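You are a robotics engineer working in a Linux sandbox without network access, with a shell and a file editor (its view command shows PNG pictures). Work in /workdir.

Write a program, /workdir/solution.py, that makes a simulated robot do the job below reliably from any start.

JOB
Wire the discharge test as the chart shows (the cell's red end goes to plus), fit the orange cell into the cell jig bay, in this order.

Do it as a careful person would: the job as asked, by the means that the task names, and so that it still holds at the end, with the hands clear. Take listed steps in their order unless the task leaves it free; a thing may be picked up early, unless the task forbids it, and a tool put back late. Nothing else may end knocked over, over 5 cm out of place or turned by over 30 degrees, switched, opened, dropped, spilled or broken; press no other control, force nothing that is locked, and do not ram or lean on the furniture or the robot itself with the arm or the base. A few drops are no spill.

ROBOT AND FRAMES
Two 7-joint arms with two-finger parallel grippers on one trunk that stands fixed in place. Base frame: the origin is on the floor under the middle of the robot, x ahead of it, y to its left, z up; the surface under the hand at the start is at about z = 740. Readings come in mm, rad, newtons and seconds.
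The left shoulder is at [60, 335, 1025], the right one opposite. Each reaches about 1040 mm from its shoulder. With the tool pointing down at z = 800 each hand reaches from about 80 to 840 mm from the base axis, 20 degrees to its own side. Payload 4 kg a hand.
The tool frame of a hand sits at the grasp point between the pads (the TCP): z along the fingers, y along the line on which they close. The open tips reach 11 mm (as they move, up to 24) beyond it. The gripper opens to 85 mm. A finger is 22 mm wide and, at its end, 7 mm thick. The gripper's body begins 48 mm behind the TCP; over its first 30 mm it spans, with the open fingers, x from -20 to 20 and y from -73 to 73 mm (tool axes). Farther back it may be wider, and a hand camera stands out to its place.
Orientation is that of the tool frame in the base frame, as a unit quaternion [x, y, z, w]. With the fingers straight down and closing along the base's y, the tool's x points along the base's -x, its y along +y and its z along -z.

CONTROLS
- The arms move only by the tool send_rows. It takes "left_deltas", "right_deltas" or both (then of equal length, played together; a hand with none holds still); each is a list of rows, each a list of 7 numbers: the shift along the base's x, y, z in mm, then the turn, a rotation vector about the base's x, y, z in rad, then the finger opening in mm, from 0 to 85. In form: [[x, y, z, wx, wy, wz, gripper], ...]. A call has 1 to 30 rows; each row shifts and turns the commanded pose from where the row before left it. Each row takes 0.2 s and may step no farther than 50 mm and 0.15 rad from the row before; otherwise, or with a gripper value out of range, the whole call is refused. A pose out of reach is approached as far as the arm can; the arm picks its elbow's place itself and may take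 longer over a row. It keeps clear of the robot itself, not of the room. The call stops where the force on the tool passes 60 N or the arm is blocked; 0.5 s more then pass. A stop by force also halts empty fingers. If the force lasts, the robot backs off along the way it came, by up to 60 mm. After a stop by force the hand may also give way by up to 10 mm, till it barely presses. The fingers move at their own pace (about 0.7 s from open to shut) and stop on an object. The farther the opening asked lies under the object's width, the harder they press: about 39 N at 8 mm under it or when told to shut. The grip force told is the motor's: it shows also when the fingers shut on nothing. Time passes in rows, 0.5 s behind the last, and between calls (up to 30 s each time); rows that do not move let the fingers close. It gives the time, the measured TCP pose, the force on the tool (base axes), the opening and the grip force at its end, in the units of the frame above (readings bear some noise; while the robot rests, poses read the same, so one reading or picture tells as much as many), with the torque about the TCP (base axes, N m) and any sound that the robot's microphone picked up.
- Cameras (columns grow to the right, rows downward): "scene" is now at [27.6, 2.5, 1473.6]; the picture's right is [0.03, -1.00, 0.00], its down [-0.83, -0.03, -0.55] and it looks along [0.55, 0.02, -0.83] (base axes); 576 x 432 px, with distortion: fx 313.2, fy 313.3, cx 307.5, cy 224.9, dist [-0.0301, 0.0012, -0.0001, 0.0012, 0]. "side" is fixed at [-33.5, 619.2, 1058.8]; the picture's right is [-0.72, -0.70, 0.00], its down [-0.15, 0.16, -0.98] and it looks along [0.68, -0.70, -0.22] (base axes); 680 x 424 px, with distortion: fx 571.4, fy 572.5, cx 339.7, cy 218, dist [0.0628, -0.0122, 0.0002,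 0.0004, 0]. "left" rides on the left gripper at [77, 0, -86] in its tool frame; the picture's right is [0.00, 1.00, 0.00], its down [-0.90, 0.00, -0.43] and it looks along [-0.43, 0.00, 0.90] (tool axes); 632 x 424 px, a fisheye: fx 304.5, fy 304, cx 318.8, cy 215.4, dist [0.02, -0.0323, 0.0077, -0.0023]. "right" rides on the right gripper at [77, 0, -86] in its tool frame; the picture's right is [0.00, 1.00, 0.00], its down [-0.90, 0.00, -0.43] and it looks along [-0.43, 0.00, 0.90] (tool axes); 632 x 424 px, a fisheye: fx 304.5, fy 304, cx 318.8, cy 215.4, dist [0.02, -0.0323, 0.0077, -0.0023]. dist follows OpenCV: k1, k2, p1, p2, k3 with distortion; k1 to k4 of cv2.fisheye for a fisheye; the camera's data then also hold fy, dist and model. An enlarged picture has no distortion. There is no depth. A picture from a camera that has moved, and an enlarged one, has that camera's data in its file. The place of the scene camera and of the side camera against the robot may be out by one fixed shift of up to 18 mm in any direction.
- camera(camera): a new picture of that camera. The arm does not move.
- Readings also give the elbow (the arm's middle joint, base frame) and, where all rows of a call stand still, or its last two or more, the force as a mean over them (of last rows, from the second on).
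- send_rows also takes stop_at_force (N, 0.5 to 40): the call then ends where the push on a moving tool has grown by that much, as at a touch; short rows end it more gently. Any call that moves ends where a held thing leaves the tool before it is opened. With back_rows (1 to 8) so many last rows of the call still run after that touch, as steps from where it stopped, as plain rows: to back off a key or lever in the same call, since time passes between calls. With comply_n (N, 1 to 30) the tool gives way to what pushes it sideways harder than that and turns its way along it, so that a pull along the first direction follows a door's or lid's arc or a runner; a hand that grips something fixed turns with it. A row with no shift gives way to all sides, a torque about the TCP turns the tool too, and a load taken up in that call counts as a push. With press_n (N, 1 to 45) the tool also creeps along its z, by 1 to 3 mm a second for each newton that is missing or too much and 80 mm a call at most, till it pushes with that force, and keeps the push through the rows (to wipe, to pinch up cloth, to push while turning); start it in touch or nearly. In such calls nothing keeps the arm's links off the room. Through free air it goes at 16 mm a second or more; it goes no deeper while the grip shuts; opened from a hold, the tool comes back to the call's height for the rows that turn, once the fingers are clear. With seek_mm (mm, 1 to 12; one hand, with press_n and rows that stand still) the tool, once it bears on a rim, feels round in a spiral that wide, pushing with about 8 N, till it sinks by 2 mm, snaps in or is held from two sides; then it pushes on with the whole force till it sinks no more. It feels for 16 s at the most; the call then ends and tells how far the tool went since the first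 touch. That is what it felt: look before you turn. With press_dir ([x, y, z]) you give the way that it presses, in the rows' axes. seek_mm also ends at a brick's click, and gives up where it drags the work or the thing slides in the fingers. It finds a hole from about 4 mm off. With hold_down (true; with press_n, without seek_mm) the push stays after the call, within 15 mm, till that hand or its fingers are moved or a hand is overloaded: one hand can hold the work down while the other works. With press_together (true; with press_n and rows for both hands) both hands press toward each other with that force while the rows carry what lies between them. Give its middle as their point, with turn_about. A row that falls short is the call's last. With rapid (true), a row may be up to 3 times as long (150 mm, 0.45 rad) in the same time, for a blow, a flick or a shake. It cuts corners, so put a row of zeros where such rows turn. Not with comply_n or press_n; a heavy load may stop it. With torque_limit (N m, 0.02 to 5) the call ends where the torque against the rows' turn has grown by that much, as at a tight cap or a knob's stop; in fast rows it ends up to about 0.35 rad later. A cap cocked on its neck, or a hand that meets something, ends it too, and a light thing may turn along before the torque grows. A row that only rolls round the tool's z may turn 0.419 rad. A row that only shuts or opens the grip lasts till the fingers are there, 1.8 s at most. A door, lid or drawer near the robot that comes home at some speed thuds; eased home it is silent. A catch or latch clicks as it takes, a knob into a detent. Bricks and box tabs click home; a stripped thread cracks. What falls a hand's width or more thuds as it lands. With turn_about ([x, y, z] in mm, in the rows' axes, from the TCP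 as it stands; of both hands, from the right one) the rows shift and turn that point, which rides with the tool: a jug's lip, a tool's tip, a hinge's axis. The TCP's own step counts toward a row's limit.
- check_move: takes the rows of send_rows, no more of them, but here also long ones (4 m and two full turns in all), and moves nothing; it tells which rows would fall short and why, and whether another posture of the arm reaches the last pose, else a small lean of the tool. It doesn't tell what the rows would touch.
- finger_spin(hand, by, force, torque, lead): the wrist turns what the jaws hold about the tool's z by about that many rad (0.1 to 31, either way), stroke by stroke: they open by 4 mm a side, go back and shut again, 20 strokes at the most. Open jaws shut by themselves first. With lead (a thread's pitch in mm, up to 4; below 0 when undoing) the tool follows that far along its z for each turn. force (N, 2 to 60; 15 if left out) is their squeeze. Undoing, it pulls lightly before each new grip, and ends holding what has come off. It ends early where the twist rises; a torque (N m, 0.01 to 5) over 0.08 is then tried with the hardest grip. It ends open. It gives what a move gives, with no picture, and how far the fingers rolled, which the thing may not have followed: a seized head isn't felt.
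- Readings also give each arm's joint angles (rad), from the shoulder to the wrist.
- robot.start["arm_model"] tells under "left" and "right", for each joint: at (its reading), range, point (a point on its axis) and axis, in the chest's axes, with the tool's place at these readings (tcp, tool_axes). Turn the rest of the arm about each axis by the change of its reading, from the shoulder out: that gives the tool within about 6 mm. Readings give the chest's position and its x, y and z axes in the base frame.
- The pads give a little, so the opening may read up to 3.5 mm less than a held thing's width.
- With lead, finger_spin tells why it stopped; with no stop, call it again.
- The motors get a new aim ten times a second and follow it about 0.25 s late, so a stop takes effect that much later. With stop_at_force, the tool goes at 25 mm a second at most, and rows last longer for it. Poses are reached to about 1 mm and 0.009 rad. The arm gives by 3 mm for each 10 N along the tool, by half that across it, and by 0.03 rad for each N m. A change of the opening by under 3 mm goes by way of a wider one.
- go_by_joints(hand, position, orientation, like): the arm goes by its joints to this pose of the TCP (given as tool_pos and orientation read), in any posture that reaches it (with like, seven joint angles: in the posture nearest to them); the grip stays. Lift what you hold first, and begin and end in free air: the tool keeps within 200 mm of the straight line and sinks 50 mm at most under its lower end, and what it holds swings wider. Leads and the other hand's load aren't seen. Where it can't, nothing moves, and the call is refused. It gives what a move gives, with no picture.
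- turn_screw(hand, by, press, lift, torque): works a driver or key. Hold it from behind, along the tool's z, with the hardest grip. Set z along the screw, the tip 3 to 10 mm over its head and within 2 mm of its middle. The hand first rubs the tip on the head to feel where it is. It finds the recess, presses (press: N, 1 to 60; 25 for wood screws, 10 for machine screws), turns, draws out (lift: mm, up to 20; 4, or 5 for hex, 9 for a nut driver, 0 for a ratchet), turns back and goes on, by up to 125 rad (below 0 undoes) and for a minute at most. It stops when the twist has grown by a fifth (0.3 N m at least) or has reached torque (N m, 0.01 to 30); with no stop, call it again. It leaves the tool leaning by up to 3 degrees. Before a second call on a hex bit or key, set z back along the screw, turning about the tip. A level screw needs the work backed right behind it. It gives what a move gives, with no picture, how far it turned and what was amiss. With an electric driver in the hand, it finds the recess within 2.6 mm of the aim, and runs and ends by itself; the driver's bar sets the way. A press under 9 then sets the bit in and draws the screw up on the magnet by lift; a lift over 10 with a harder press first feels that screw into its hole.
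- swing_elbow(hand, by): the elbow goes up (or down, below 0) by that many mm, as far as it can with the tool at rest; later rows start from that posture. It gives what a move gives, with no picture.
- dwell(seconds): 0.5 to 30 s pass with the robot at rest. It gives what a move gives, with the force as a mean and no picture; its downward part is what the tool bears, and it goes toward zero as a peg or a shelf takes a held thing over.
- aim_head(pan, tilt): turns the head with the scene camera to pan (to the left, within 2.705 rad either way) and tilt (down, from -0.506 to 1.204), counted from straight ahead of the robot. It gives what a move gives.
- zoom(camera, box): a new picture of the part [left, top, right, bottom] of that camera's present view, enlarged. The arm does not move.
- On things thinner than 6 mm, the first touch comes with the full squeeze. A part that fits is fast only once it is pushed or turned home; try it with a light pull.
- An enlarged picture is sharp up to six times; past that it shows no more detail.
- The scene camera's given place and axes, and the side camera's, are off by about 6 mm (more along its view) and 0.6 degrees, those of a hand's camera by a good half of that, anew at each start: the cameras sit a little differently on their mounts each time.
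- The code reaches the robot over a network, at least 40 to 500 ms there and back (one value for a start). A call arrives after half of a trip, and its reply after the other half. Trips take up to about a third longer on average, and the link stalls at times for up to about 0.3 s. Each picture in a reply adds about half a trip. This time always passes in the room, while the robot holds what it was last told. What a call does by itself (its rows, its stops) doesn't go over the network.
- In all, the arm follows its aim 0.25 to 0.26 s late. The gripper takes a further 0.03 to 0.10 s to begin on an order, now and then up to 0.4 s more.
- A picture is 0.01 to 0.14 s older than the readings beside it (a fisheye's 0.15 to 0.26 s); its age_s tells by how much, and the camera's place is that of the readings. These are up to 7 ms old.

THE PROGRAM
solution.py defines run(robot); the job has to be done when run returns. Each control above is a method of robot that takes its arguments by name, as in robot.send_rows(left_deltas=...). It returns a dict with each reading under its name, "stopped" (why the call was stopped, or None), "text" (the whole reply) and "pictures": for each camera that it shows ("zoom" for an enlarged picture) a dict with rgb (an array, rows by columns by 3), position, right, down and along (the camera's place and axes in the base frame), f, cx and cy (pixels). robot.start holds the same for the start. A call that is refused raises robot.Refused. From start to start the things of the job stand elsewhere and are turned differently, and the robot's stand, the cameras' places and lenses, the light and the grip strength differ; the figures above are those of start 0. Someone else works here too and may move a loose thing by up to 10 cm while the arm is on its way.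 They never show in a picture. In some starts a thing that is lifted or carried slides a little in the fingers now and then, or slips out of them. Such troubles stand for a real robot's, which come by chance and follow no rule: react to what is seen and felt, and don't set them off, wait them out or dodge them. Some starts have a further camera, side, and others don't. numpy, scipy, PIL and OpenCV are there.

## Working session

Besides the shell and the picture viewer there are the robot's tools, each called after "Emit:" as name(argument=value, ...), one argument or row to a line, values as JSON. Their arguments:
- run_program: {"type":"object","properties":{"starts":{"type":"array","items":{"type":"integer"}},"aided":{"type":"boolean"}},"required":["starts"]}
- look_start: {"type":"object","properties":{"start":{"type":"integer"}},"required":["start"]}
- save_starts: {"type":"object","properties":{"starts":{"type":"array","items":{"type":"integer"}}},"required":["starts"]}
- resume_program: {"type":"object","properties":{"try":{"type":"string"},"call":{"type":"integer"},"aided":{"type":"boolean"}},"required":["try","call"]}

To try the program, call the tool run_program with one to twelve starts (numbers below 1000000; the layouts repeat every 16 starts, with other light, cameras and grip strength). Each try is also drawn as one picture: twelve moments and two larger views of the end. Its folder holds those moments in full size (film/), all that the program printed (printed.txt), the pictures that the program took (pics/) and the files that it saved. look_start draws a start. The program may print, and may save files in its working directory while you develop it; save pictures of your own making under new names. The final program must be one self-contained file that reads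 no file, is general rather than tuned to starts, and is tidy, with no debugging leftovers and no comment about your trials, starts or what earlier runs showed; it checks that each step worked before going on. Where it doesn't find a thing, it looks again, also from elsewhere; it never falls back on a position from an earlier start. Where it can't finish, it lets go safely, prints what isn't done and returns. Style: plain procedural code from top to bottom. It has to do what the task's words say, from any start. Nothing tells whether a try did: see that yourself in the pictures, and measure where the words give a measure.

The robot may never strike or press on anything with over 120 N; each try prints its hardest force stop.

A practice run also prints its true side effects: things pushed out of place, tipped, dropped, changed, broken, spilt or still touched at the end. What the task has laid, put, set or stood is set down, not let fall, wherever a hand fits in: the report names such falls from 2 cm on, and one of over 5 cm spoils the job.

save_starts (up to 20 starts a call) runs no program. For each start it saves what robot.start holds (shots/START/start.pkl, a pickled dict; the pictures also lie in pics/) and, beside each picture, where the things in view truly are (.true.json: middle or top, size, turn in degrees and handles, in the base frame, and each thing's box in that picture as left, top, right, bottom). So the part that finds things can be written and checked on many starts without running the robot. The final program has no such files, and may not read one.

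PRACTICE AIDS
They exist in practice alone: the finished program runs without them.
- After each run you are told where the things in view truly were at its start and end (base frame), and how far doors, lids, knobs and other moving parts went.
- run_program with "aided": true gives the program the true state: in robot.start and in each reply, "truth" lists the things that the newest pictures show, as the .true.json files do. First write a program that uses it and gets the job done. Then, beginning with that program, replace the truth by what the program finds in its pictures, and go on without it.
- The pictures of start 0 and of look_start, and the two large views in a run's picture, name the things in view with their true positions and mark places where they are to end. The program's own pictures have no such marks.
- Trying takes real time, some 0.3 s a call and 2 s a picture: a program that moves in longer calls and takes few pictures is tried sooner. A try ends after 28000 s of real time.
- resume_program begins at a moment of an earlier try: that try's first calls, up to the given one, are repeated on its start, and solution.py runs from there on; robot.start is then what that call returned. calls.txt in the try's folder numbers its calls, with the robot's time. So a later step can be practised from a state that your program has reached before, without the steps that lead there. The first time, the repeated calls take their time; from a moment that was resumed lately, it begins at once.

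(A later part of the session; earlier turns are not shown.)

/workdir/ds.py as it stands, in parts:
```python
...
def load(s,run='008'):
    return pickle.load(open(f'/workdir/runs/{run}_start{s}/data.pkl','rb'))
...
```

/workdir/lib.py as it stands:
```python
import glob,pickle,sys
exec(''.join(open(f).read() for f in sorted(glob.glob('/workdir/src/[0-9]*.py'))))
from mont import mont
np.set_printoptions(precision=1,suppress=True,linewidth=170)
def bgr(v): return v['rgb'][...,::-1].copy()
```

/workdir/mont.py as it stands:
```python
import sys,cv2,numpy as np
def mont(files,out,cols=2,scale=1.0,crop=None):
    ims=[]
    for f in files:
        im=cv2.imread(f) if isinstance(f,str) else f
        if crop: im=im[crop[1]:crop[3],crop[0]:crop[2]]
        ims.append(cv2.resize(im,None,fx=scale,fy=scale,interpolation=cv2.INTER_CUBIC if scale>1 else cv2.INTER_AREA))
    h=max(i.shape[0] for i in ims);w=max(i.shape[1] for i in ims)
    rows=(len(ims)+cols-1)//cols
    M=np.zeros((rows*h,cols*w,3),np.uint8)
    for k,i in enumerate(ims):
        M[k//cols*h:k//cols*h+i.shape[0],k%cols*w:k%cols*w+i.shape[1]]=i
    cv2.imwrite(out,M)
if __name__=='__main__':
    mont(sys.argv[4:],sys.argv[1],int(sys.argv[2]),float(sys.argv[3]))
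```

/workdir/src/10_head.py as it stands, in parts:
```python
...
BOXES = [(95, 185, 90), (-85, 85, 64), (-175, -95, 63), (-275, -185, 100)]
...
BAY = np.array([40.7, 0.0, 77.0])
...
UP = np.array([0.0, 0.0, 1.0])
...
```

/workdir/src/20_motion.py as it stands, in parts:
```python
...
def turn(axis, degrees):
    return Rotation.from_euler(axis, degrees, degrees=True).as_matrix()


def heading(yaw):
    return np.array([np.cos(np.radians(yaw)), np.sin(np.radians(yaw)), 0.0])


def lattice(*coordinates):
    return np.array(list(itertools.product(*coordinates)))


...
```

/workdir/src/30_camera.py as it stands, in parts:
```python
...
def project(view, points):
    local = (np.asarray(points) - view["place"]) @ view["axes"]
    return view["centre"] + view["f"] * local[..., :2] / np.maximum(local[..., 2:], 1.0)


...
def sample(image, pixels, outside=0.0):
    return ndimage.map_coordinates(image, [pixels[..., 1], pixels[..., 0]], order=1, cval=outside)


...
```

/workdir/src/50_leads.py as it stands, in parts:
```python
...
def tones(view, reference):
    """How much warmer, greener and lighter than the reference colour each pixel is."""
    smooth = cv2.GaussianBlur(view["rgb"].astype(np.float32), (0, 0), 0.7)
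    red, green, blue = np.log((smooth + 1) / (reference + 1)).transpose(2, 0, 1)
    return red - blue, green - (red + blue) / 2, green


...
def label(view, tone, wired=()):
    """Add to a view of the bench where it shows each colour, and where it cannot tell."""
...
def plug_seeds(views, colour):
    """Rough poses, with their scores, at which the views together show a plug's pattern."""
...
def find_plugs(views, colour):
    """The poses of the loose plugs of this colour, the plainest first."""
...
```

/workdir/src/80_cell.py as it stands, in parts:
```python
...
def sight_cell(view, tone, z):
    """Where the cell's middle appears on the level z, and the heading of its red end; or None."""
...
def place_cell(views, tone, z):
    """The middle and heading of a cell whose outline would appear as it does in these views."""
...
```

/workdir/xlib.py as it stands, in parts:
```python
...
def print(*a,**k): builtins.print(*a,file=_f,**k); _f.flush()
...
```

Emit:
run_program(
  starts=[1015,4017,2017,2005,2019,4005,1010,4008],
  aided=true,
)

```text
start 1015: the program ran to its end; ended at 178 s after 126 calls; force stops 0; side effects: none; picture: runs/033_start1015/film.png
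truly, at the start (base frame, mm): green jumper lead middle [281.0, 172.0, 743.0]; green plug middle [378.0, 166.0, 746.0], turned -108.0 degrees; green plug middle [364.0, 122.0, 746.0], turned -105.0 degrees; yellow jumper lead middle [349.0, 84.0, 743.0]; yellow plug middle [446.0, 90.0, 746.0], turned -99.0 degrees; yellow plug middle [435.0, 41.0, 746.0], turned -102.0 degrees; black jumper lead middle [348.0, -34.0, 743.0]; black plug middle [440.0, -2.0, 746.0], turned -86.0 degrees; black plug middle [443.0, -52.0, 746.0], turned -86.0 degrees; red jumper lead middle [344.0, -162.0, 743.0]; red plug middle [440.0, -149.0, 746.0], turned -97.0 degrees; red plug middle [433.0, -199.0, 746.0], turned -97.0 degrees; white jumper lead middle [293.0, -290.0, 743.0]; white plug middle [360.0, -220.0, 746.0], turned -58.0 degrees; white plug middle [386.0, -262.0, 746.0], turned -58.0 degrees; orange cell middle [373.0, 221.0, 754.0], turned -91.0 degrees
truly, at the end (base frame, mm): green jumper lead middle [281.0, 172.0, 743.0]; green plug middle [378.0, 166.0, 746.0], turned -108.0 degrees; green plug middle [364.0, 122.0, 746.0], turned -105.0 degrees; yellow jumper lead middle [349.0, 84.0, 743.0]; yellow plug middle [446.0, 90.0, 746.0], turned -99.0 degrees; yellow plug middle [435.0, 41.0, 746.0], turned -102.0 degrees; black jumper lead middle [348.0, -34.0, 743.0]; black plug middle [440.0, -2.0, 746.0], turned -86.0 degrees; black plug middle [443.0, -52.0, 746.0], turned -86.0 degrees; red jumper lead middle [344.0, -162.0, 743.0]; red plug middle [440.0, -149.0, 746.0], turned -97.0 degrees; red plug middle [433.0, -199.0, 746.0], turned -97.0 degrees; white jumper lead middle [293.0, -290.0, 743.0]; white plug middle [360.0, -220.0, 746.0], turned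 -58.0 degrees; white plug middle [386.0, -262.0, 746.0], turned -58.0 degrees; orange cell middle [373.0, 221.0, 754.0], turned -91.0 degrees

start 4017: the program ran to its end; ended at 153 s after 125 calls; force stops 0; side effects: none; picture: runs/033_start4017/film.png
truly, at the start (base frame, mm): green jumper lead middle [331.0, 204.0, 743.0]; green plug middle [428.0, 211.0, 746.0], turned -101.0 degrees; green plug middle [419.0, 162.0, 746.0], turned -100.0 degrees; yellow jumper lead middle [308.0, 40.0, 743.0]; yellow plug middle [380.0, 105.0, 746.0], turned -62.0 degrees; yellow plug middle [403.0, 61.0, 746.0], turned -62.0 degrees; black jumper lead middle [330.0, -26.0, 746.0]; black plug middle [423.0, -3.0, 746.0], turned -88.0 degrees; black plug middle [424.0, -53.0, 746.0], turned -88.0 degrees; red jumper lead middle [263.0, -65.0, 743.0]; red plug middle [360.0, -68.0, 746.0], turned -106.0 degrees; red plug middle [346.0, -116.0, 746.0], turned -106.0 degrees; white jumper lead middle [335.0, -185.0, 743.0]; white plug middle [432.0, -179.0, 746.0], turned -101.0 degrees; white plug middle [422.0, -228.0, 746.0], turned -101.0 degrees; orange cell middle [474.0, 284.0, 754.0], turned -74.0 degrees
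truly, at the end (base frame, mm): green jumper lead middle [331.0, 204.0, 743.0]; green plug middle [428.0, 211.0, 746.0], turned -101.0 degrees; green plug middle [419.0, 162.0, 746.0], turned -100.0 degrees; yellow jumper lead middle [308.0, 40.0, 743.0]; yellow plug middle [380.0, 105.0, 746.0], turned -62.0 degrees; yellow plug middle [403.0, 61.0, 746.0], turned -62.0 degrees; black jumper lead middle [330.0, -26.0, 746.0]; black plug middle [423.0, -3.0, 746.0], turned -88.0 degrees; black plug middle [424.0, -53.0, 746.0], turned -88.0 degrees; red jumper lead middle [263.0, -65.0, 743.0]; red plug middle [360.0, -68.0, 746.0], turned -106.0 degrees; red plug middle [346.0, -116.0, 746.0], turned -106.0 degrees; white jumper lead middle [335.0, -185.0, 743.0]; white plug middle [432.0, -179.0, 746.0], turned -101.0 degrees; white plug middle [422.0, -228.0, 746.0], turned -101.0 degrees; orange cell middle [474.0, 284.0, 754.0], turned -74.0 degrees

start 2017: the program ran to its end; ended at 153 s after 126 calls; force stops 0; side effects: none; picture: runs/033_start2017/film.png
truly, at the start (base frame, mm): green jumper lead middle [331.0, 204.0, 743.0]; green plug middle [428.0, 211.0, 746.0], turned -101.0 degrees; green plug middle [419.0, 162.0, 746.0], turned -100.0 degrees; yellow jumper lead middle [308.0, 40.0, 743.0]; yellow plug middle [380.0, 105.0, 746.0], turned -62.0 degrees; yellow plug middle [403.0, 61.0, 746.0], turned -62.0 degrees; black jumper lead middle [330.0, -26.0, 746.0]; black plug middle [423.0, -3.0, 746.0], turned -88.0 degrees; black plug middle [424.0, -53.0, 746.0], turned -88.0 degrees; red jumper lead middle [263.0, -65.0, 743.0]; red plug middle [360.0, -68.0, 746.0], turned -106.0 degrees; red plug middle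 [346.0, -116.0, 746.0], turned -106.0 degrees; white jumper lead middle [335.0, -185.0, 743.0]; white plug middle [432.0, -179.0, 746.0], turned -101.0 degrees; white plug middle [422.0, -228.0, 746.0], turned -101.0 degrees; orange cell middle [474.0, 284.0, 754.0], turned -74.0 degrees
truly, at the end (base frame, mm): green jumper lead middle [331.0, 204.0, 743.0]; green plug middle [428.0, 211.0, 746.0], turned -101.0 degrees; green plug middle [419.0, 162.0, 746.0], turned -100.0 degrees; yellow jumper lead middle [308.0, 40.0, 743.0]; yellow plug middle [380.0, 105.0, 746.0], turned -62.0 degrees; yellow plug middle [403.0, 61.0, 746.0], turned -62.0 degrees; black jumper lead middle [330.0, -26.0, 746.0]; black plug middle [423.0, -3.0, 746.0], turned -88.0 degrees; black plug middle [424.0, -53.0, 746.0], turned -88.0 degrees; red jumper lead middle [263.0, -65.0, 743.0]; red plug middle [360.0, -68.0, 746.0], turned -106.0 degrees; red plug middle [346.0, -116.0, 746.0], turned -106.0 degrees; white jumper lead middle [335.0, -185.0, 743.0]; white plug middle [432.0, -179.0, 746.0], turned -101.0 degrees; white plug middle [422.0, -228.0, 746.0], turned -101.0 degrees; orange cell middle [474.0, 284.0, 754.0], turned -74.0 degrees

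start 2005: the program ran to its end; ended at 151 s after 126 calls; force stops 0; side effects: none; picture: runs/033_start2005/film.png
truly, at the start (base frame, mm): green jumper lead middle [331.0, 153.0, 743.0]; green plug middle [416.0, 199.0, 746.0], turned -76.0 degrees; green plug middle [428.0, 151.0, 746.0], turned -76.0 degrees; yellow jumper lead middle [366.0, 89.0, 743.0]; yellow plug middle [462.0, 104.0, 746.0], turned -96.0 degrees; yellow plug middle [457.0, 54.0, 746.0], turned -96.0 degrees; black jumper lead middle [412.0, 1.0, 743.0]; black plug middle [509.0, 9.0, 746.0], turned -100.0 degrees; black plug middle [500.0, -40.0, 746.0], turned -100.0 degrees; red jumper lead middle [320.0, -70.0, 743.0]; red plug middle [417.0, -72.0, 746.0], turned -106.0 degrees; red plug middle [403.0, -120.0, 746.0], turned -106.0 degrees; white jumper lead middle [408.0, -132.0, 743.0]; white plug middle [505.0, -125.0, 746.0], turned -101.0 degrees; white plug middle [496.0, -174.0, 746.0], turned -101.0 degrees; orange cell middle [393.0, 256.0, 754.0], turned -79.0 degrees
truly, at the end (base frame, mm): green jumper lead middle [331.0, 153.0, 743.0]; green plug middle [416.0, 199.0, 746.0], turned -76.0 degrees; green plug middle [428.0, 151.0, 746.0], turned -76.0 degrees; yellow jumper lead middle [366.0, 89.0, 743.0]; yellow plug middle [462.0, 104.0, 746.0], turned -96.0 degrees; yellow plug middle [457.0, 54.0, 746.0], turned -96.0 degrees; black jumper lead middle [412.0, 1.0, 743.0]; black plug middle [509.0, 9.0, 746.0], turned -100.0 degrees; black plug middle [500.0, -40.0, 746.0], turned -100.0 degrees; red jumper lead middle [320.0, -70.0, 743.0]; red plug middle [417.0, -72.0, 746.0], turned -106.0 degrees; red plug middle [403.0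, -120.0, 746.0], turned -106.0 degrees; white jumper lead middle [408.0, -132.0, 743.0]; white plug middle [505.0, -125.0, 746.0], turned -101.0 degrees; white plug middle [496.0, -174.0, 746.0], turned -101.0 degrees; orange cell middle [393.0, 256.0, 754.0], turned -79.0 degrees

start 2019: the program ran to its end; ended at 159 s after 125 calls; force stops 0; side effects: none; picture: runs/033_start2019/film.png
truly, at the start (base frame, mm): green jumper lead middle [358.0, 181.0, 743.0]; green plug middle [447.0, 226.0, 746.0], turned -86.0 degrees; green plug middle [451.0, 176.0, 746.0], turned -86.0 degrees; yellow jumper lead middle [346.0, 70.0, 743.0]; yellow plug middle [440.0, 93.0, 746.0], turned -91.0 degrees; yellow plug middle [439.0, 43.0, 746.0], turned -91.0 degrees; black jumper lead middle [329.0, -21.0, 743.0]; black plug middle [426.0, -7.0, 746.0], turned -97.0 degrees; black plug middle [420.0, -57.0, 746.0], turned -97.0 degrees; red jumper lead middle [313.0, -148.0, 743.0]; red plug middle [409.0, -149.0, 746.0], turned -105.0 degrees; red plug middle [396.0, -197.0, 746.0], turned -105.0 degrees; white jumper lead middle [290.0, -293.0, 743.0]; white plug middle [381.0, -258.0, 746.0], turned -84.0 degrees; white plug middle [386.0, -307.0, 746.0], turned -84.0 degrees; orange cell middle [331.0, 235.0, 754.0], turned -104.0 degrees
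truly, at the end (base frame, mm): green jumper lead middle [358.0, 181.0, 743.0]; green plug middle [447.0, 226.0, 746.0], turned -86.0 degrees; green plug middle [451.0, 176.0, 746.0], turned -86.0 degrees; yellow jumper lead middle [346.0, 70.0, 743.0]; yellow plug middle [440.0, 93.0, 746.0], turned -91.0 degrees; yellow plug middle [439.0, 43.0, 746.0], turned -91.0 degrees; black jumper lead middle [329.0, -21.0, 743.0]; black plug middle [426.0, -7.0, 746.0], turned -97.0 degrees; black plug middle [420.0, -57.0, 746.0], turned -97.0 degrees; red jumper lead middle [313.0, -148.0, 743.0]; red plug middle [409.0, -149.0, 746.0], turned -105.0 degrees; red plug middle [396.0, -197.0, 746.0], turned -105.0 degrees; white jumper lead middle [290.0, -293.0, 743.0]; white plug middle [381.0, -258.0, 746.0], turned -84.0 degrees; white plug middle [386.0, -307.0, 746.0], turned -84.0 degrees; orange cell middle [331.0, 235.0, 754.0], turned -104.0 degrees

start 4005: the program ran to its end; ended at 188 s after 126 calls; force stops 0; side effects: none; picture: runs/033_start4005/film.png
truly, at the start (base frame, mm): green jumper lead middle [331.0, 153.0, 743.0]; green plug middle [416.0, 199.0, 746.0], turned -76.0 degrees; green plug middle [428.0, 151.0, 746.0], turned -76.0 degrees; yellow jumper lead middle [366.0, 89.0, 743.0]; yellow plug middle [462.0, 104.0, 746.0], turned -96.0 degrees; yellow plug middle [457.0, 54.0, 746.0], turned -96.0 degrees; black jumper lead middle [412.0, 1.0, 743.0]; black plug middle [509.0, 9.0, 746.0], turned -100.0 degrees; black plug middle [500.0, -40.0, 746.0], turned -100.0 degrees; red jumper lead middle [320.0, -70.0, 743.0]; red plug middle [417.0, -72.0, 746.0], turned -106.0 degrees; red plug middle [403.0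, -120.0, 746.0], turned -106.0 degrees; white jumper lead middle [408.0, -132.0, 743.0]; white plug middle [505.0, -125.0, 746.0], turned -101.0 degrees; white plug middle [496.0, -174.0, 746.0], turned -101.0 degrees; orange cell middle [393.0, 256.0, 754.0], turned -79.0 degrees
truly, at the end (base frame, mm): green jumper lead middle [331.0, 153.0, 743.0]; green plug middle [416.0, 199.0, 746.0], turned -76.0 degrees; green plug middle [428.0, 151.0, 746.0], turned -76.0 degrees; yellow jumper lead middle [366.0, 89.0, 743.0]; yellow plug middle [462.0, 104.0, 746.0], turned -96.0 degrees; yellow plug middle [457.0, 54.0, 746.0], turned -96.0 degrees; black jumper lead middle [412.0, 1.0, 743.0]; black plug middle [509.0, 9.0, 746.0], turned -100.0 degrees; black plug middle [500.0, -40.0, 746.0], turned -100.0 degrees; red jumper lead middle [320.0, -70.0, 743.0]; red plug middle [417.0, -72.0, 746.0], turned -106.0 degrees; red plug middle [403.0, -120.0, 746.0], turned -106.0 degrees; white jumper lead middle [408.0, -132.0, 743.0]; white plug middle [505.0, -125.0, 746.0], turned -101.0 degrees; white plug middle [496.0, -174.0, 746.0], turned -101.0 degrees; orange cell middle [393.0, 256.0, 754.0], turned -79.0 degrees

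start 1010: the program ran to its end; ended at 182 s after 127 calls; force stops 0; side effects: none; picture: runs/033_start1010/film.png
truly, at the start (base frame, mm): green jumper lead middle [384.0, 187.0, 743.0]; green plug middle [480.0, 195.0, 746.0], turned -100.0 degrees; green plug middle [472.0, 146.0, 746.0], turned -100.0 degrees; yellow jumper lead middle [451.0, 117.0, 743.0]; yellow plug middle [550.0, 129.0, 746.0], turned -103.0 degrees; yellow plug middle [539.0, 80.0, 746.0], turned -103.0 degrees; black jumper lead middle [414.0, -49.0, 743.0]; black plug middle [495.0, 8.0, 746.0], turned -69.0 degrees; black plug middle [510.0, -39.0, 746.0], turned -70.0 degrees; red jumper lead middle [434.0, -67.0, 744.0]; red plug middle [528.0, -88.0, 746.0], turned -118.0 degrees; red plug middle [505.0, -133.0, 746.0], turned -117.0 degrees; white jumper lead middle [358.0, -178.0, 742.0]; white plug middle [455.0, -181.0, 746.0], turned -107.0 degrees; white plug middle [440.0, -229.0, 746.0], turned -107.0 degrees; orange cell middle [529.0, 275.0, 754.0], turned -98.0 degrees
truly, at the end (base frame, mm): green jumper lead middle [384.0, 187.0, 743.0]; green plug middle [480.0, 195.0, 746.0], turned -100.0 degrees; green plug middle [472.0, 146.0, 746.0], turned -100.0 degrees; yellow jumper lead middle [451.0, 117.0, 743.0]; yellow plug middle [550.0, 129.0, 746.0], turned -103.0 degrees; yellow plug middle [539.0, 80.0, 746.0], turned -103.0 degrees; black jumper lead middle [414.0, -49.0, 743.0]; black plug middle [495.0, 8.0, 746.0], turned -69.0 degrees; black plug middle [510.0, -39.0, 746.0], turned -70.0 degrees; red jumper lead middle [434.0, -67.0, 744.0]; red plug middle [528.0, -88.0, 746.0], turned -118.0 degrees; red plug middle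 [505.0, -133.0, 746.0], turned -117.0 degrees; white jumper lead middle [358.0, -178.0, 742.0]; white plug middle [455.0, -181.0, 746.0], turned -107.0 degrees; white plug middle [440.0, -229.0, 746.0], turned -107.0 degrees; orange cell middle [529.0, 275.0, 754.0], turned -98.0 degrees

start 4008: the program ran to its end; ended at 200 s after 128 calls; force stops 0; side effects: none; picture: runs/033_start4008/film.png
truly, at the start (base frame, mm): green jumper lead middle [287.0, 201.0, 743.0]; green plug middle [384.0, 201.0, 746.0], turned -105.0 degrees; green plug middle [372.0, 153.0, 746.0], turned -105.0 degrees; yellow jumper lead middle [301.0, 69.0, 743.0]; yellow plug middle [396.0, 93.0, 746.0], turned -91.0 degrees; yellow plug middle [395.0, 43.0, 746.0], turned -91.0 degrees; black jumper lead middle [250.0, -19.0, 743.0]; black plug middle [344.0, 8.0, 746.0], turned -88.0 degrees; black plug middle [345.0, -42.0, 746.0], turned -88.0 degrees; red jumper lead middle [265.0, -107.0, 743.0]; red plug middle [361.0, -102.0, 746.0], turned -102.0 degrees; red plug middle [351.0, -151.0, 746.0], turned -102.0 degrees; white jumper lead middle [239.0, -243.0, 743.0]; white plug middle [326.0, -202.0, 746.0], turned -79.0 degrees; white plug middle [336.0, -251.0, 746.0], turned -79.0 degrees; orange cell middle [403.0, 261.0, 754.0], turned -94.0 degrees
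truly, at the end (base frame, mm): green jumper lead middle [287.0, 201.0, 743.0]; green plug middle [384.0, 201.0, 746.0], turned -105.0 degrees; green plug middle [372.0, 153.0, 746.0], turned -105.0 degrees; yellow jumper lead middle [301.0, 69.0, 743.0]; yellow plug middle [396.0, 93.0, 746.0], turned -91.0 degrees; yellow plug middle [395.0, 43.0, 746.0], turned -91.0 degrees; black jumper lead middle [250.0, -19.0, 743.0]; black plug middle [344.0, 8.0, 746.0], turned -88.0 degrees; black plug middle [345.0, -42.0, 746.0], turned -88.0 degrees; red jumper lead middle [265.0, -107.0, 743.0]; red plug middle [361.0, -102.0, 746.0], turned -102.0 degrees; red plug middle [351.0, -151.0, 746.0], turned -102.0 degrees; white jumper lead middle [239.0, -243.0, 743.0]; white plug middle [326.0, -202.0, 746.0], turned -79.0 degrees; white plug middle [336.0, -251.0, 746.0], turned -79.0 degrees; orange cell middle [403.0, 261.0, 754.0], turned -94.0 degrees
```

```bash
cd /workdir; tail -qn1 runs/033_start*/out.txt; cat > w3.py <<'E'
from lib import *
import sys
for f in sorted(glob.glob('runs/033_start*/data.pkl')):
    V,tone=pickle.load(open(f,'rb')); s=f.split('start')[1].split('/')[0]
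    groups={}
    for tag,h,v in V:
        key=tag if isinstance(tag,str) else tag[:3] if tag[0]=='survey' else tag[:2] if tag[0]=='ends' else tag[0]
        groups.setdefault(key,[tag,h,[]])[2].append(v)
    line=[]
    for key,(tag,h,vs) in groups.items():
        if key[0]=='ends':
            v=label(dict(vs[0]),tone[h]); line.append('%s:%s'%(tag[1][0],'/'.join('%.2f'%x[0] for x in plug_seeds([v],tag[1]))))
        if key[0]=='survey':
            vs=[label(dict(v),tone[h]) for v in vs]; c=tag[1]
            P=[p for p in find_plugs(vs,c) if np.linalg.norm(p[:3]-tag[3])<12]
            if P:
                p=P[0]; e=(p[:3]-tag[3])@turn('z',tag[4]); line.append('(%.1f %.1f z%.1f a%.0f p%.0f r%.0f)'%(e[0],e[1],p[2],p[3]-tag[4],p[4],p[5]))
            else: line.append('(MISSED)')
        if key=='findcell': r=sight_cell(vs[0],tone[h],13.5); line.append('find '+str(r and r[0]))
        if key=='cell': r=place_cell(vs,tone[h],13.5); line.append('cell '+str(r and (r[0]-tag[1],round((r[1]-tag[2]-90)%360,1))))
        if key=='plus':
            warm,green,_=tones(vs[0],tone[h]); red=((warm>1.1)&(green<-0.3)).astype(np.float32)
            patch=lattice(range(-9,10),range(-9,10),[BOXES[1][2]-BAY[2]])
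            line.append('plus '+str([round(float(sample(red,project(vs[0],BAY+60*heading(y)+patch)).mean()),3) for y in(90,-90)]))
    print(s,' '.join(line),flush=True)
E
time python3 w3.py
```

```text
{'right': array([112.4, 132.8, 140.8]), 'left': array([116.2, 124. , 121.1])}
{'right': array([112.7, 136.7, 143.6]), 'left': array([181.7, 214.8, 219.7])}
{'right': array([142.1, 165. , 169. ]), 'left': array([ 91. , 133. , 149.7])}
{'right': array([128.1, 150.9, 155.4]), 'left': array([129.3, 155.4, 157.9])}
{'right': array([123. , 150.3, 169.6]), 'left': array([124.9, 139.3, 147.6])}
{'right': array([ 99.2, 113.6, 122.6]), 'left': array([ 91.8, 104.8, 107.9])}
{'right': array([103.5, 127.5, 140.9]), 'left': array([155.2, 188.8, 204.6])}
{'right': array([112.7, 141. , 159.4]), 'left': array([115.3, 145.6, 163.5])}
1010 g:0.76/0.69 (-0.2 0.4 z5.1 a1 p-0 r-3) (-0.8 0.6 z5.6 a-0 p2 r2) y:0.78/0.78 (-0.8 0.0 z5.0 a1 p1 r-5) (-0.6 0.8 z5.2 a-0 p1 r1) b:0.77/0.73 (0.8 -1.2 z6.0 a1 p-0 r-2) (0.5 -0.5 z6.3 a-1 p-1 r4) r:0.78/0.76 (0.9 0.2 z5.4 a0 p2 r-1) (0.2 0.8 z5.4 a-0 p1 r5) w:0.78/0.78 (0.8 -0.3 z6.0 a1 p-0 r-3) (1.5 0.5 z5.3 a-0 p-0 r0) plus [0.105, 0.0] find [-69.8 236.6  13.5] cell (array([-1.2,  0.5, -0.9]), np.float64(180.3))
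1015 g:0.77/0.76 (-0.4 0.3 z5.5 a1 p1 r-2) (-0.4 0.2 z4.8 a-1 p1 r2) y:0.78/0.75 (-0.0 0.6 z4.2 a0 p2 r-2) (-0.2 0.8 z5.1 a-1 p2 r3) b:0.71/0.71 (0.7 -0.2 z5.3 a1 p0 r-3) (0.9 0.4 z5.5 a-1 p1 r5) r:0.78/0.74 (0.7 0.3 z4.5 a0 p2 r-2) (1.1 1.2 z4.9 a-1 p2 r2) w:0.78/0.75 (1.1 0.2 z5.3 a0 p0 r0) (1.0 0.0 z5.5 a-1 p1 r4) plus [0.09, 0.0] find [-127.5  232.7   13.5] cell None
2005 g:0.79/0.77 (-0.2 -0.1 z5.3 a0 p1 r-2) (-0.5 -0.2 z5.7 a-1 p1 r2) y:0.76/0.73 (-0.2 -0.4 z4.9 a1 p2 r-1) (-0.6 0.5 z5.1 a-1 p2 r4) b:0.72/0.71 (0.2 0.4 z5.5 a1 p0 r-5) (0.7 0.8 z5.5 a-0 p1 r-0) r:0.78/0.74 (0.4 0.5 z5.3 a1 p2 r-2) (0.4 0.7 z5.4 a-0 p-0 r4) w:0.79/0.76 (0.2 0.3 z6.0 a1 p0 r-5) (0.1 0.5 z5.5 a-0 p-0 r-1) plus [0.093, 0.0] find [-156.9  217.5   13.5] cell (array([-1. , -0.6, -1.1]), np.float64(180.3))
2017 g:0.79/0.76 (-0.2 0.1 z5.3 a1 p1 r-1) (-0.2 0.4 z5.4 a-1 p0 r1) y:0.78/0.75 (-0.3 0.4 z5.6 a0 p2 r-4) (-0.3 0.7 z5.1 a-1 p1 r3) b:0.76/0.74 (0.4 1.0 z5.7 a0 p0 r-1) (0.8 1.3 z6.2 a-1 p0 r4) r:0.75/0.72 (-0.4 1.6 z5.1 a-0 p2 r-0) (-0.7 1.9 z5.3 a-1 p1 r3) w:0.79/0.79 (-0.3 1.1 z5.7 a0 p1 r-3) (0.2 1.3 z5.5 a-1 p1 r-2) plus [0.101, 0.0] find [-25.1 245.6  13.5] cell (array([-0.3, -0.9, -0.7]), np.float64(179.5))
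2019 g:0.76/0.75 (-0.1 -0.7 z4.8 a1 p1 r-3) (-0.4 -0.2 z5.4 a-0 p1 r3) y:0.78/0.77 (0.3 0.1 z5.0 a1 p1 r-3) (0.3 0.5 z4.5 a-1 p1 r2) b:0.69/0.68/0.66 (0.9 -0.3 z5.5 a1 p1 r-5) (1.3 0.5 z5.0 a-0 p1 r0) r:0.79/0.75 (1.3 -0.4 z5.5 a0 p2 r-2) (1.0 0.0 z4.8 a-1 p1 r3) w:0.78/0.76 (0.6 -0.3 z5.8 a1 p1 r2) (1.2 -0.6 z5.4 a-0 p1 r4) plus [0.1, 0.0] find [-168.8  246.8   13.5] cell (array([ 0.3,  0.4, -1. ]), np.float64(179.6))
4005 g:0.79/0.76 (0.2 -1.2 z5.4 a0 p0 r-2) (-0.1 -1.3 z5.6 a-1 p1 r3) y:0.76/0.73 (0.5 -1.2 z4.8 a1 p2 r-3) (0.3 -0.4 z4.6 a-0 p1 r3) b:0.76/0.72 (-0.8 0.8 z6.1 a1 p0 r-5) (-0.3 1.0 z5.7 a-0 p-0 r-0) r:0.79/0.75 (-0.8 0.4 z4.8 a1 p1 r-2) (-0.6 0.8 z5.5 a-0 p0 r4) w:0.79/0.77 (-0.8 0.7 z5.7 a1 p-0 r-3) (-1.1 0.8 z6.2 a-0 p0 r-0) plus [0.098, 0.0] find [-156.9  217.2   13.5] cell (array([-0.6, -1.9, -1.1]), np.float64(180.2))
4008 g:0.79/0.77 (-0.1 -0.7 z5.6 a1 p1 r-2) (-0.5 -0.8 z5.3 a-0 p0 r2) y:0.79/0.78 (-1.2 -1.3 z5.2 a1 p1 r-3) (-0.9 -0.9 z4.8 a-0 p1 r3) b:0.75/0.72 (0.2 -0.2 z5.9 a0 p1 r-7) (0.7 0.4 z5.4 a-1 p1 r4) r:0.79/0.78 (1.0 -0.7 z5.2 a1 p2 r-1) (0.8 -0.2 z4.7 a-0 p2 r4) w:0.79/0.76 (0.9 0.0 z5.5 a0 p1 r0) (-0.1 0.3 z6.0 a-1 p1 r3) plus [0.092, 0.0] find None cell (array([-0.7, -0.2,  0.1]), np.float64(180.4))
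4017 g:0.79/0.77 (0.9 0.1 z4.9 a1 p1 r-3) (0.9 0.3 z4.6 a-1 p1 r-0) y:0.78/0.74 (0.3 -0.3 z4.2 a1 p2 r-5) (0.5 -0.1 z4.1 a-1 p1 r0) b:0.72/0.71 (0.3 0.9 z5.6 a0 p1 r-6) (1.0 1.6 z5.4 a-1 p0 r3) r:0.76/0.75 (-0.0 1.8 z4.2 a-0 p3 r1) (-0.2 1.9 z4.1 a-1 p1 r2) w:0.79/0.79 (-0.1 1.1 z5.3 a0 p2 r-3) (0.1 1.4 z5.5 a-1 p2 r-0) plus [0.08, 0.0] find [-24.2 246.2  13.5] cell (array([ 0.8, -1.1, -0.7]), np.float64(179.5))
real	1m31.555s
user	1m28.587s
sys	0m2.662s
```

```bash
cd /workdir; cat > w4.py <<'E'
from lib import *
ims=[]
for f in sorted(glob.glob('runs/033_start*/data.pkl')):
    V,tone=pickle.load(open(f,'rb')); s=f.split('start')[1].split('/')[0]
    tag=[t for t,h,v in V if t[0]=='cell'][0]; p=tag[1]; a=heading(tag[2]+90+180)
    for t,h,v in V:
        if t=='findcell' or t[0]=='cell':
            w,g,l=tones(v,tone[h]); o=[]
            for d in (-15,32):
                px=project(v,p+a*d+UP*10+lattice(range(-2,3),range(-1,2),[0]))
                o.append('%s %s'%(np.array([np.median(sample(v['rgb'][...,c].astype(float),px)) for c in range(3)]).astype(int),np.round([np.median(sample(x,px)) for x in(w,g,l)],2).tolist()))
            print(s,*o,np.median(v['rgb'][(abs(w)<.1)&(abs(g)<.06)&(l>-.5)],0))
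            if s in('1015','4008','4005'):
                c=project(v,p).astype(int); r=int(50*v['f']/300); im=cv2.getRectSubPix(bgr(v),(2*r,2*r),tuple(map(float,c))); ims.append(cv2.resize(im,(300,300)))
    for t,h,v in V:
        if t[0]=='survey' and t[1]=='yellow' and t[2]==0:
            w,g,l=tones(v,tone[h]); px=project(v,t[3]+UP*6+lattice(range(-2,3),range(-1,2),[0]))
            print('    yellow',np.array([np.median(sample(v['rgb'][...,c].astype(float),px)) for c in range(3)]).astype(int),np.round([np.median(sample(x,px)) for x in(w,g,l)],2).tolist()); break
mont(ims,'v/m.png',3)
E
python3 w4.py | sed -E 's/([0-9]\.[0-9]{2})[0-9]+/\1/g'
```

```text
1010 [248 137  42] [1.78, 0.24, 0.11] [248 139  52] [1.56, 0.13, 0.09] [123. 131. 129.]
1010 [249 139  43] [1.77, 0.24, 0.12] [254 143  49] [1.65, 0.18, 0.15] [126. 134. 132.]
1010 [239 131  38] [1.85, 0.27, 0.06] [232 123  38] [1.82, 0.18, -0.01] [118. 125. 124.]
    yellow [252 173  32] [2.07, 0.6, 0.34]
1015 [253 199  77] [1.36, 0.27, -0.07] [255 207 106] [1.07, 0.17, -0.05] [165. 194. 201.]
1015 [254 227  98] [1.13, 0.29, 0.06] [254 230 107] [1.04, 0.26, 0.06] [185. 219. 227.]
1015 [254 212  76] [1.37, 0.34, -0.01] [254 218 103] [1.07, 0.24, 0.02] [178. 209. 217.]
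    yellow [254 245  53] [1.74, 0.67, 0.13]
2005 [212 169  78] [1.48, 0.14, 0.24] [214 168  93] [1.28, 0.07, 0.22] [111. 158. 181.]
2005 [210 167  74] [1.52, 0.16, 0.23] [212 168  84] [1.41, 0.12, 0.24] [113. 161. 185.]
2005 [227 176  70] [1.66, 0.2, 0.28] [234 187  90] [1.44, 0.13, 0.34] [122. 174. 200.]
    yellow [199 189  44] [1.98, 0.56, 0.35]
2017 [245 158  61] [1.58, 0.16, 0.02] [250 159  65] [1.51, 0.11, 0.01] [133. 159. 163.]
2017 [254 171  57] [1.67, 0.26, 0.1] [254 177  65] [1.54, 0.21, 0.12] [141. 168. 172.]
2017 [250 157  51] [1.76, 0.24, 0.02] [254 162  55] [1.7, 0.2, 0.04] [129. 155. 159.]
    yellow [254 225  49] [1.81, 0.6, 0.37]
2019 [241 148  60] [1.54, 0.18, 0.06] [235 143  63] [1.48, 0.14, 0.03] [124. 138. 148.]
2019 [245 154  70] [1.4, 0.13, 0.1] [246 147  68] [1.4, 0.11, 0.06] [132. 146. 157.]
2019 [254 157  56] [1.65, 0.24, 0.12] [254 157  61] [1.5, 0.19, 0.12] [137. 153. 164.]
    yellow [254 199  45] [1.88, 0.59, 0.36]
4005 [196 114  39] [1.74, 0.21, 0.09] [201 114  47] [1.58, 0.13, 0.09] [ 93. 107. 112.]
4005 [196 114  35] [1.85, 0.25, 0.08] [200 115  42] [1.68, 0.17, 0.09] [ 96. 110. 116.]
4005 [190 109  33] [1.88, 0.26, 0.05] [202 115  38] [1.79, 0.21, 0.09] [ 93. 107. 113.]
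    yellow [189 137  26] [2.11, 0.61, 0.27]
4008 [254 205  90] [1.3, 0.24, 0.09] [255 203  97] [1.26, 0.2, 0.07] [160. 192. 210.]
4008 [254 183  68] [1.59, 0.27, -0.03] [255 190  80] [1.4, 0.22, 0.0] [147. 177. 194.]
4008 [254 196  70] [1.55, 0.32, 0.04] [254 202  81] [1.4, 0.27, 0.08] [157. 189. 208.]
    yellow [254 240  58] [1.73, 0.61, 0.24]
4017 [225 150  66] [1.55, 0.15, 0.04] [222 144  65] [1.51, 0.08, -0.0] [123. 153. 174.]
4017 [218 145  56] [1.69, 0.2, -0.0] [219 141  56] [1.59, 0.15, -0.03] [112. 140. 159.]
4017 [232 152  57] [1.73, 0.21, 0.04] [235 153  61] [1.65, 0.15, 0.06] [118. 148. 169.]
    yellow [254 216  56] [1.83, 0.52, 0.4]
```

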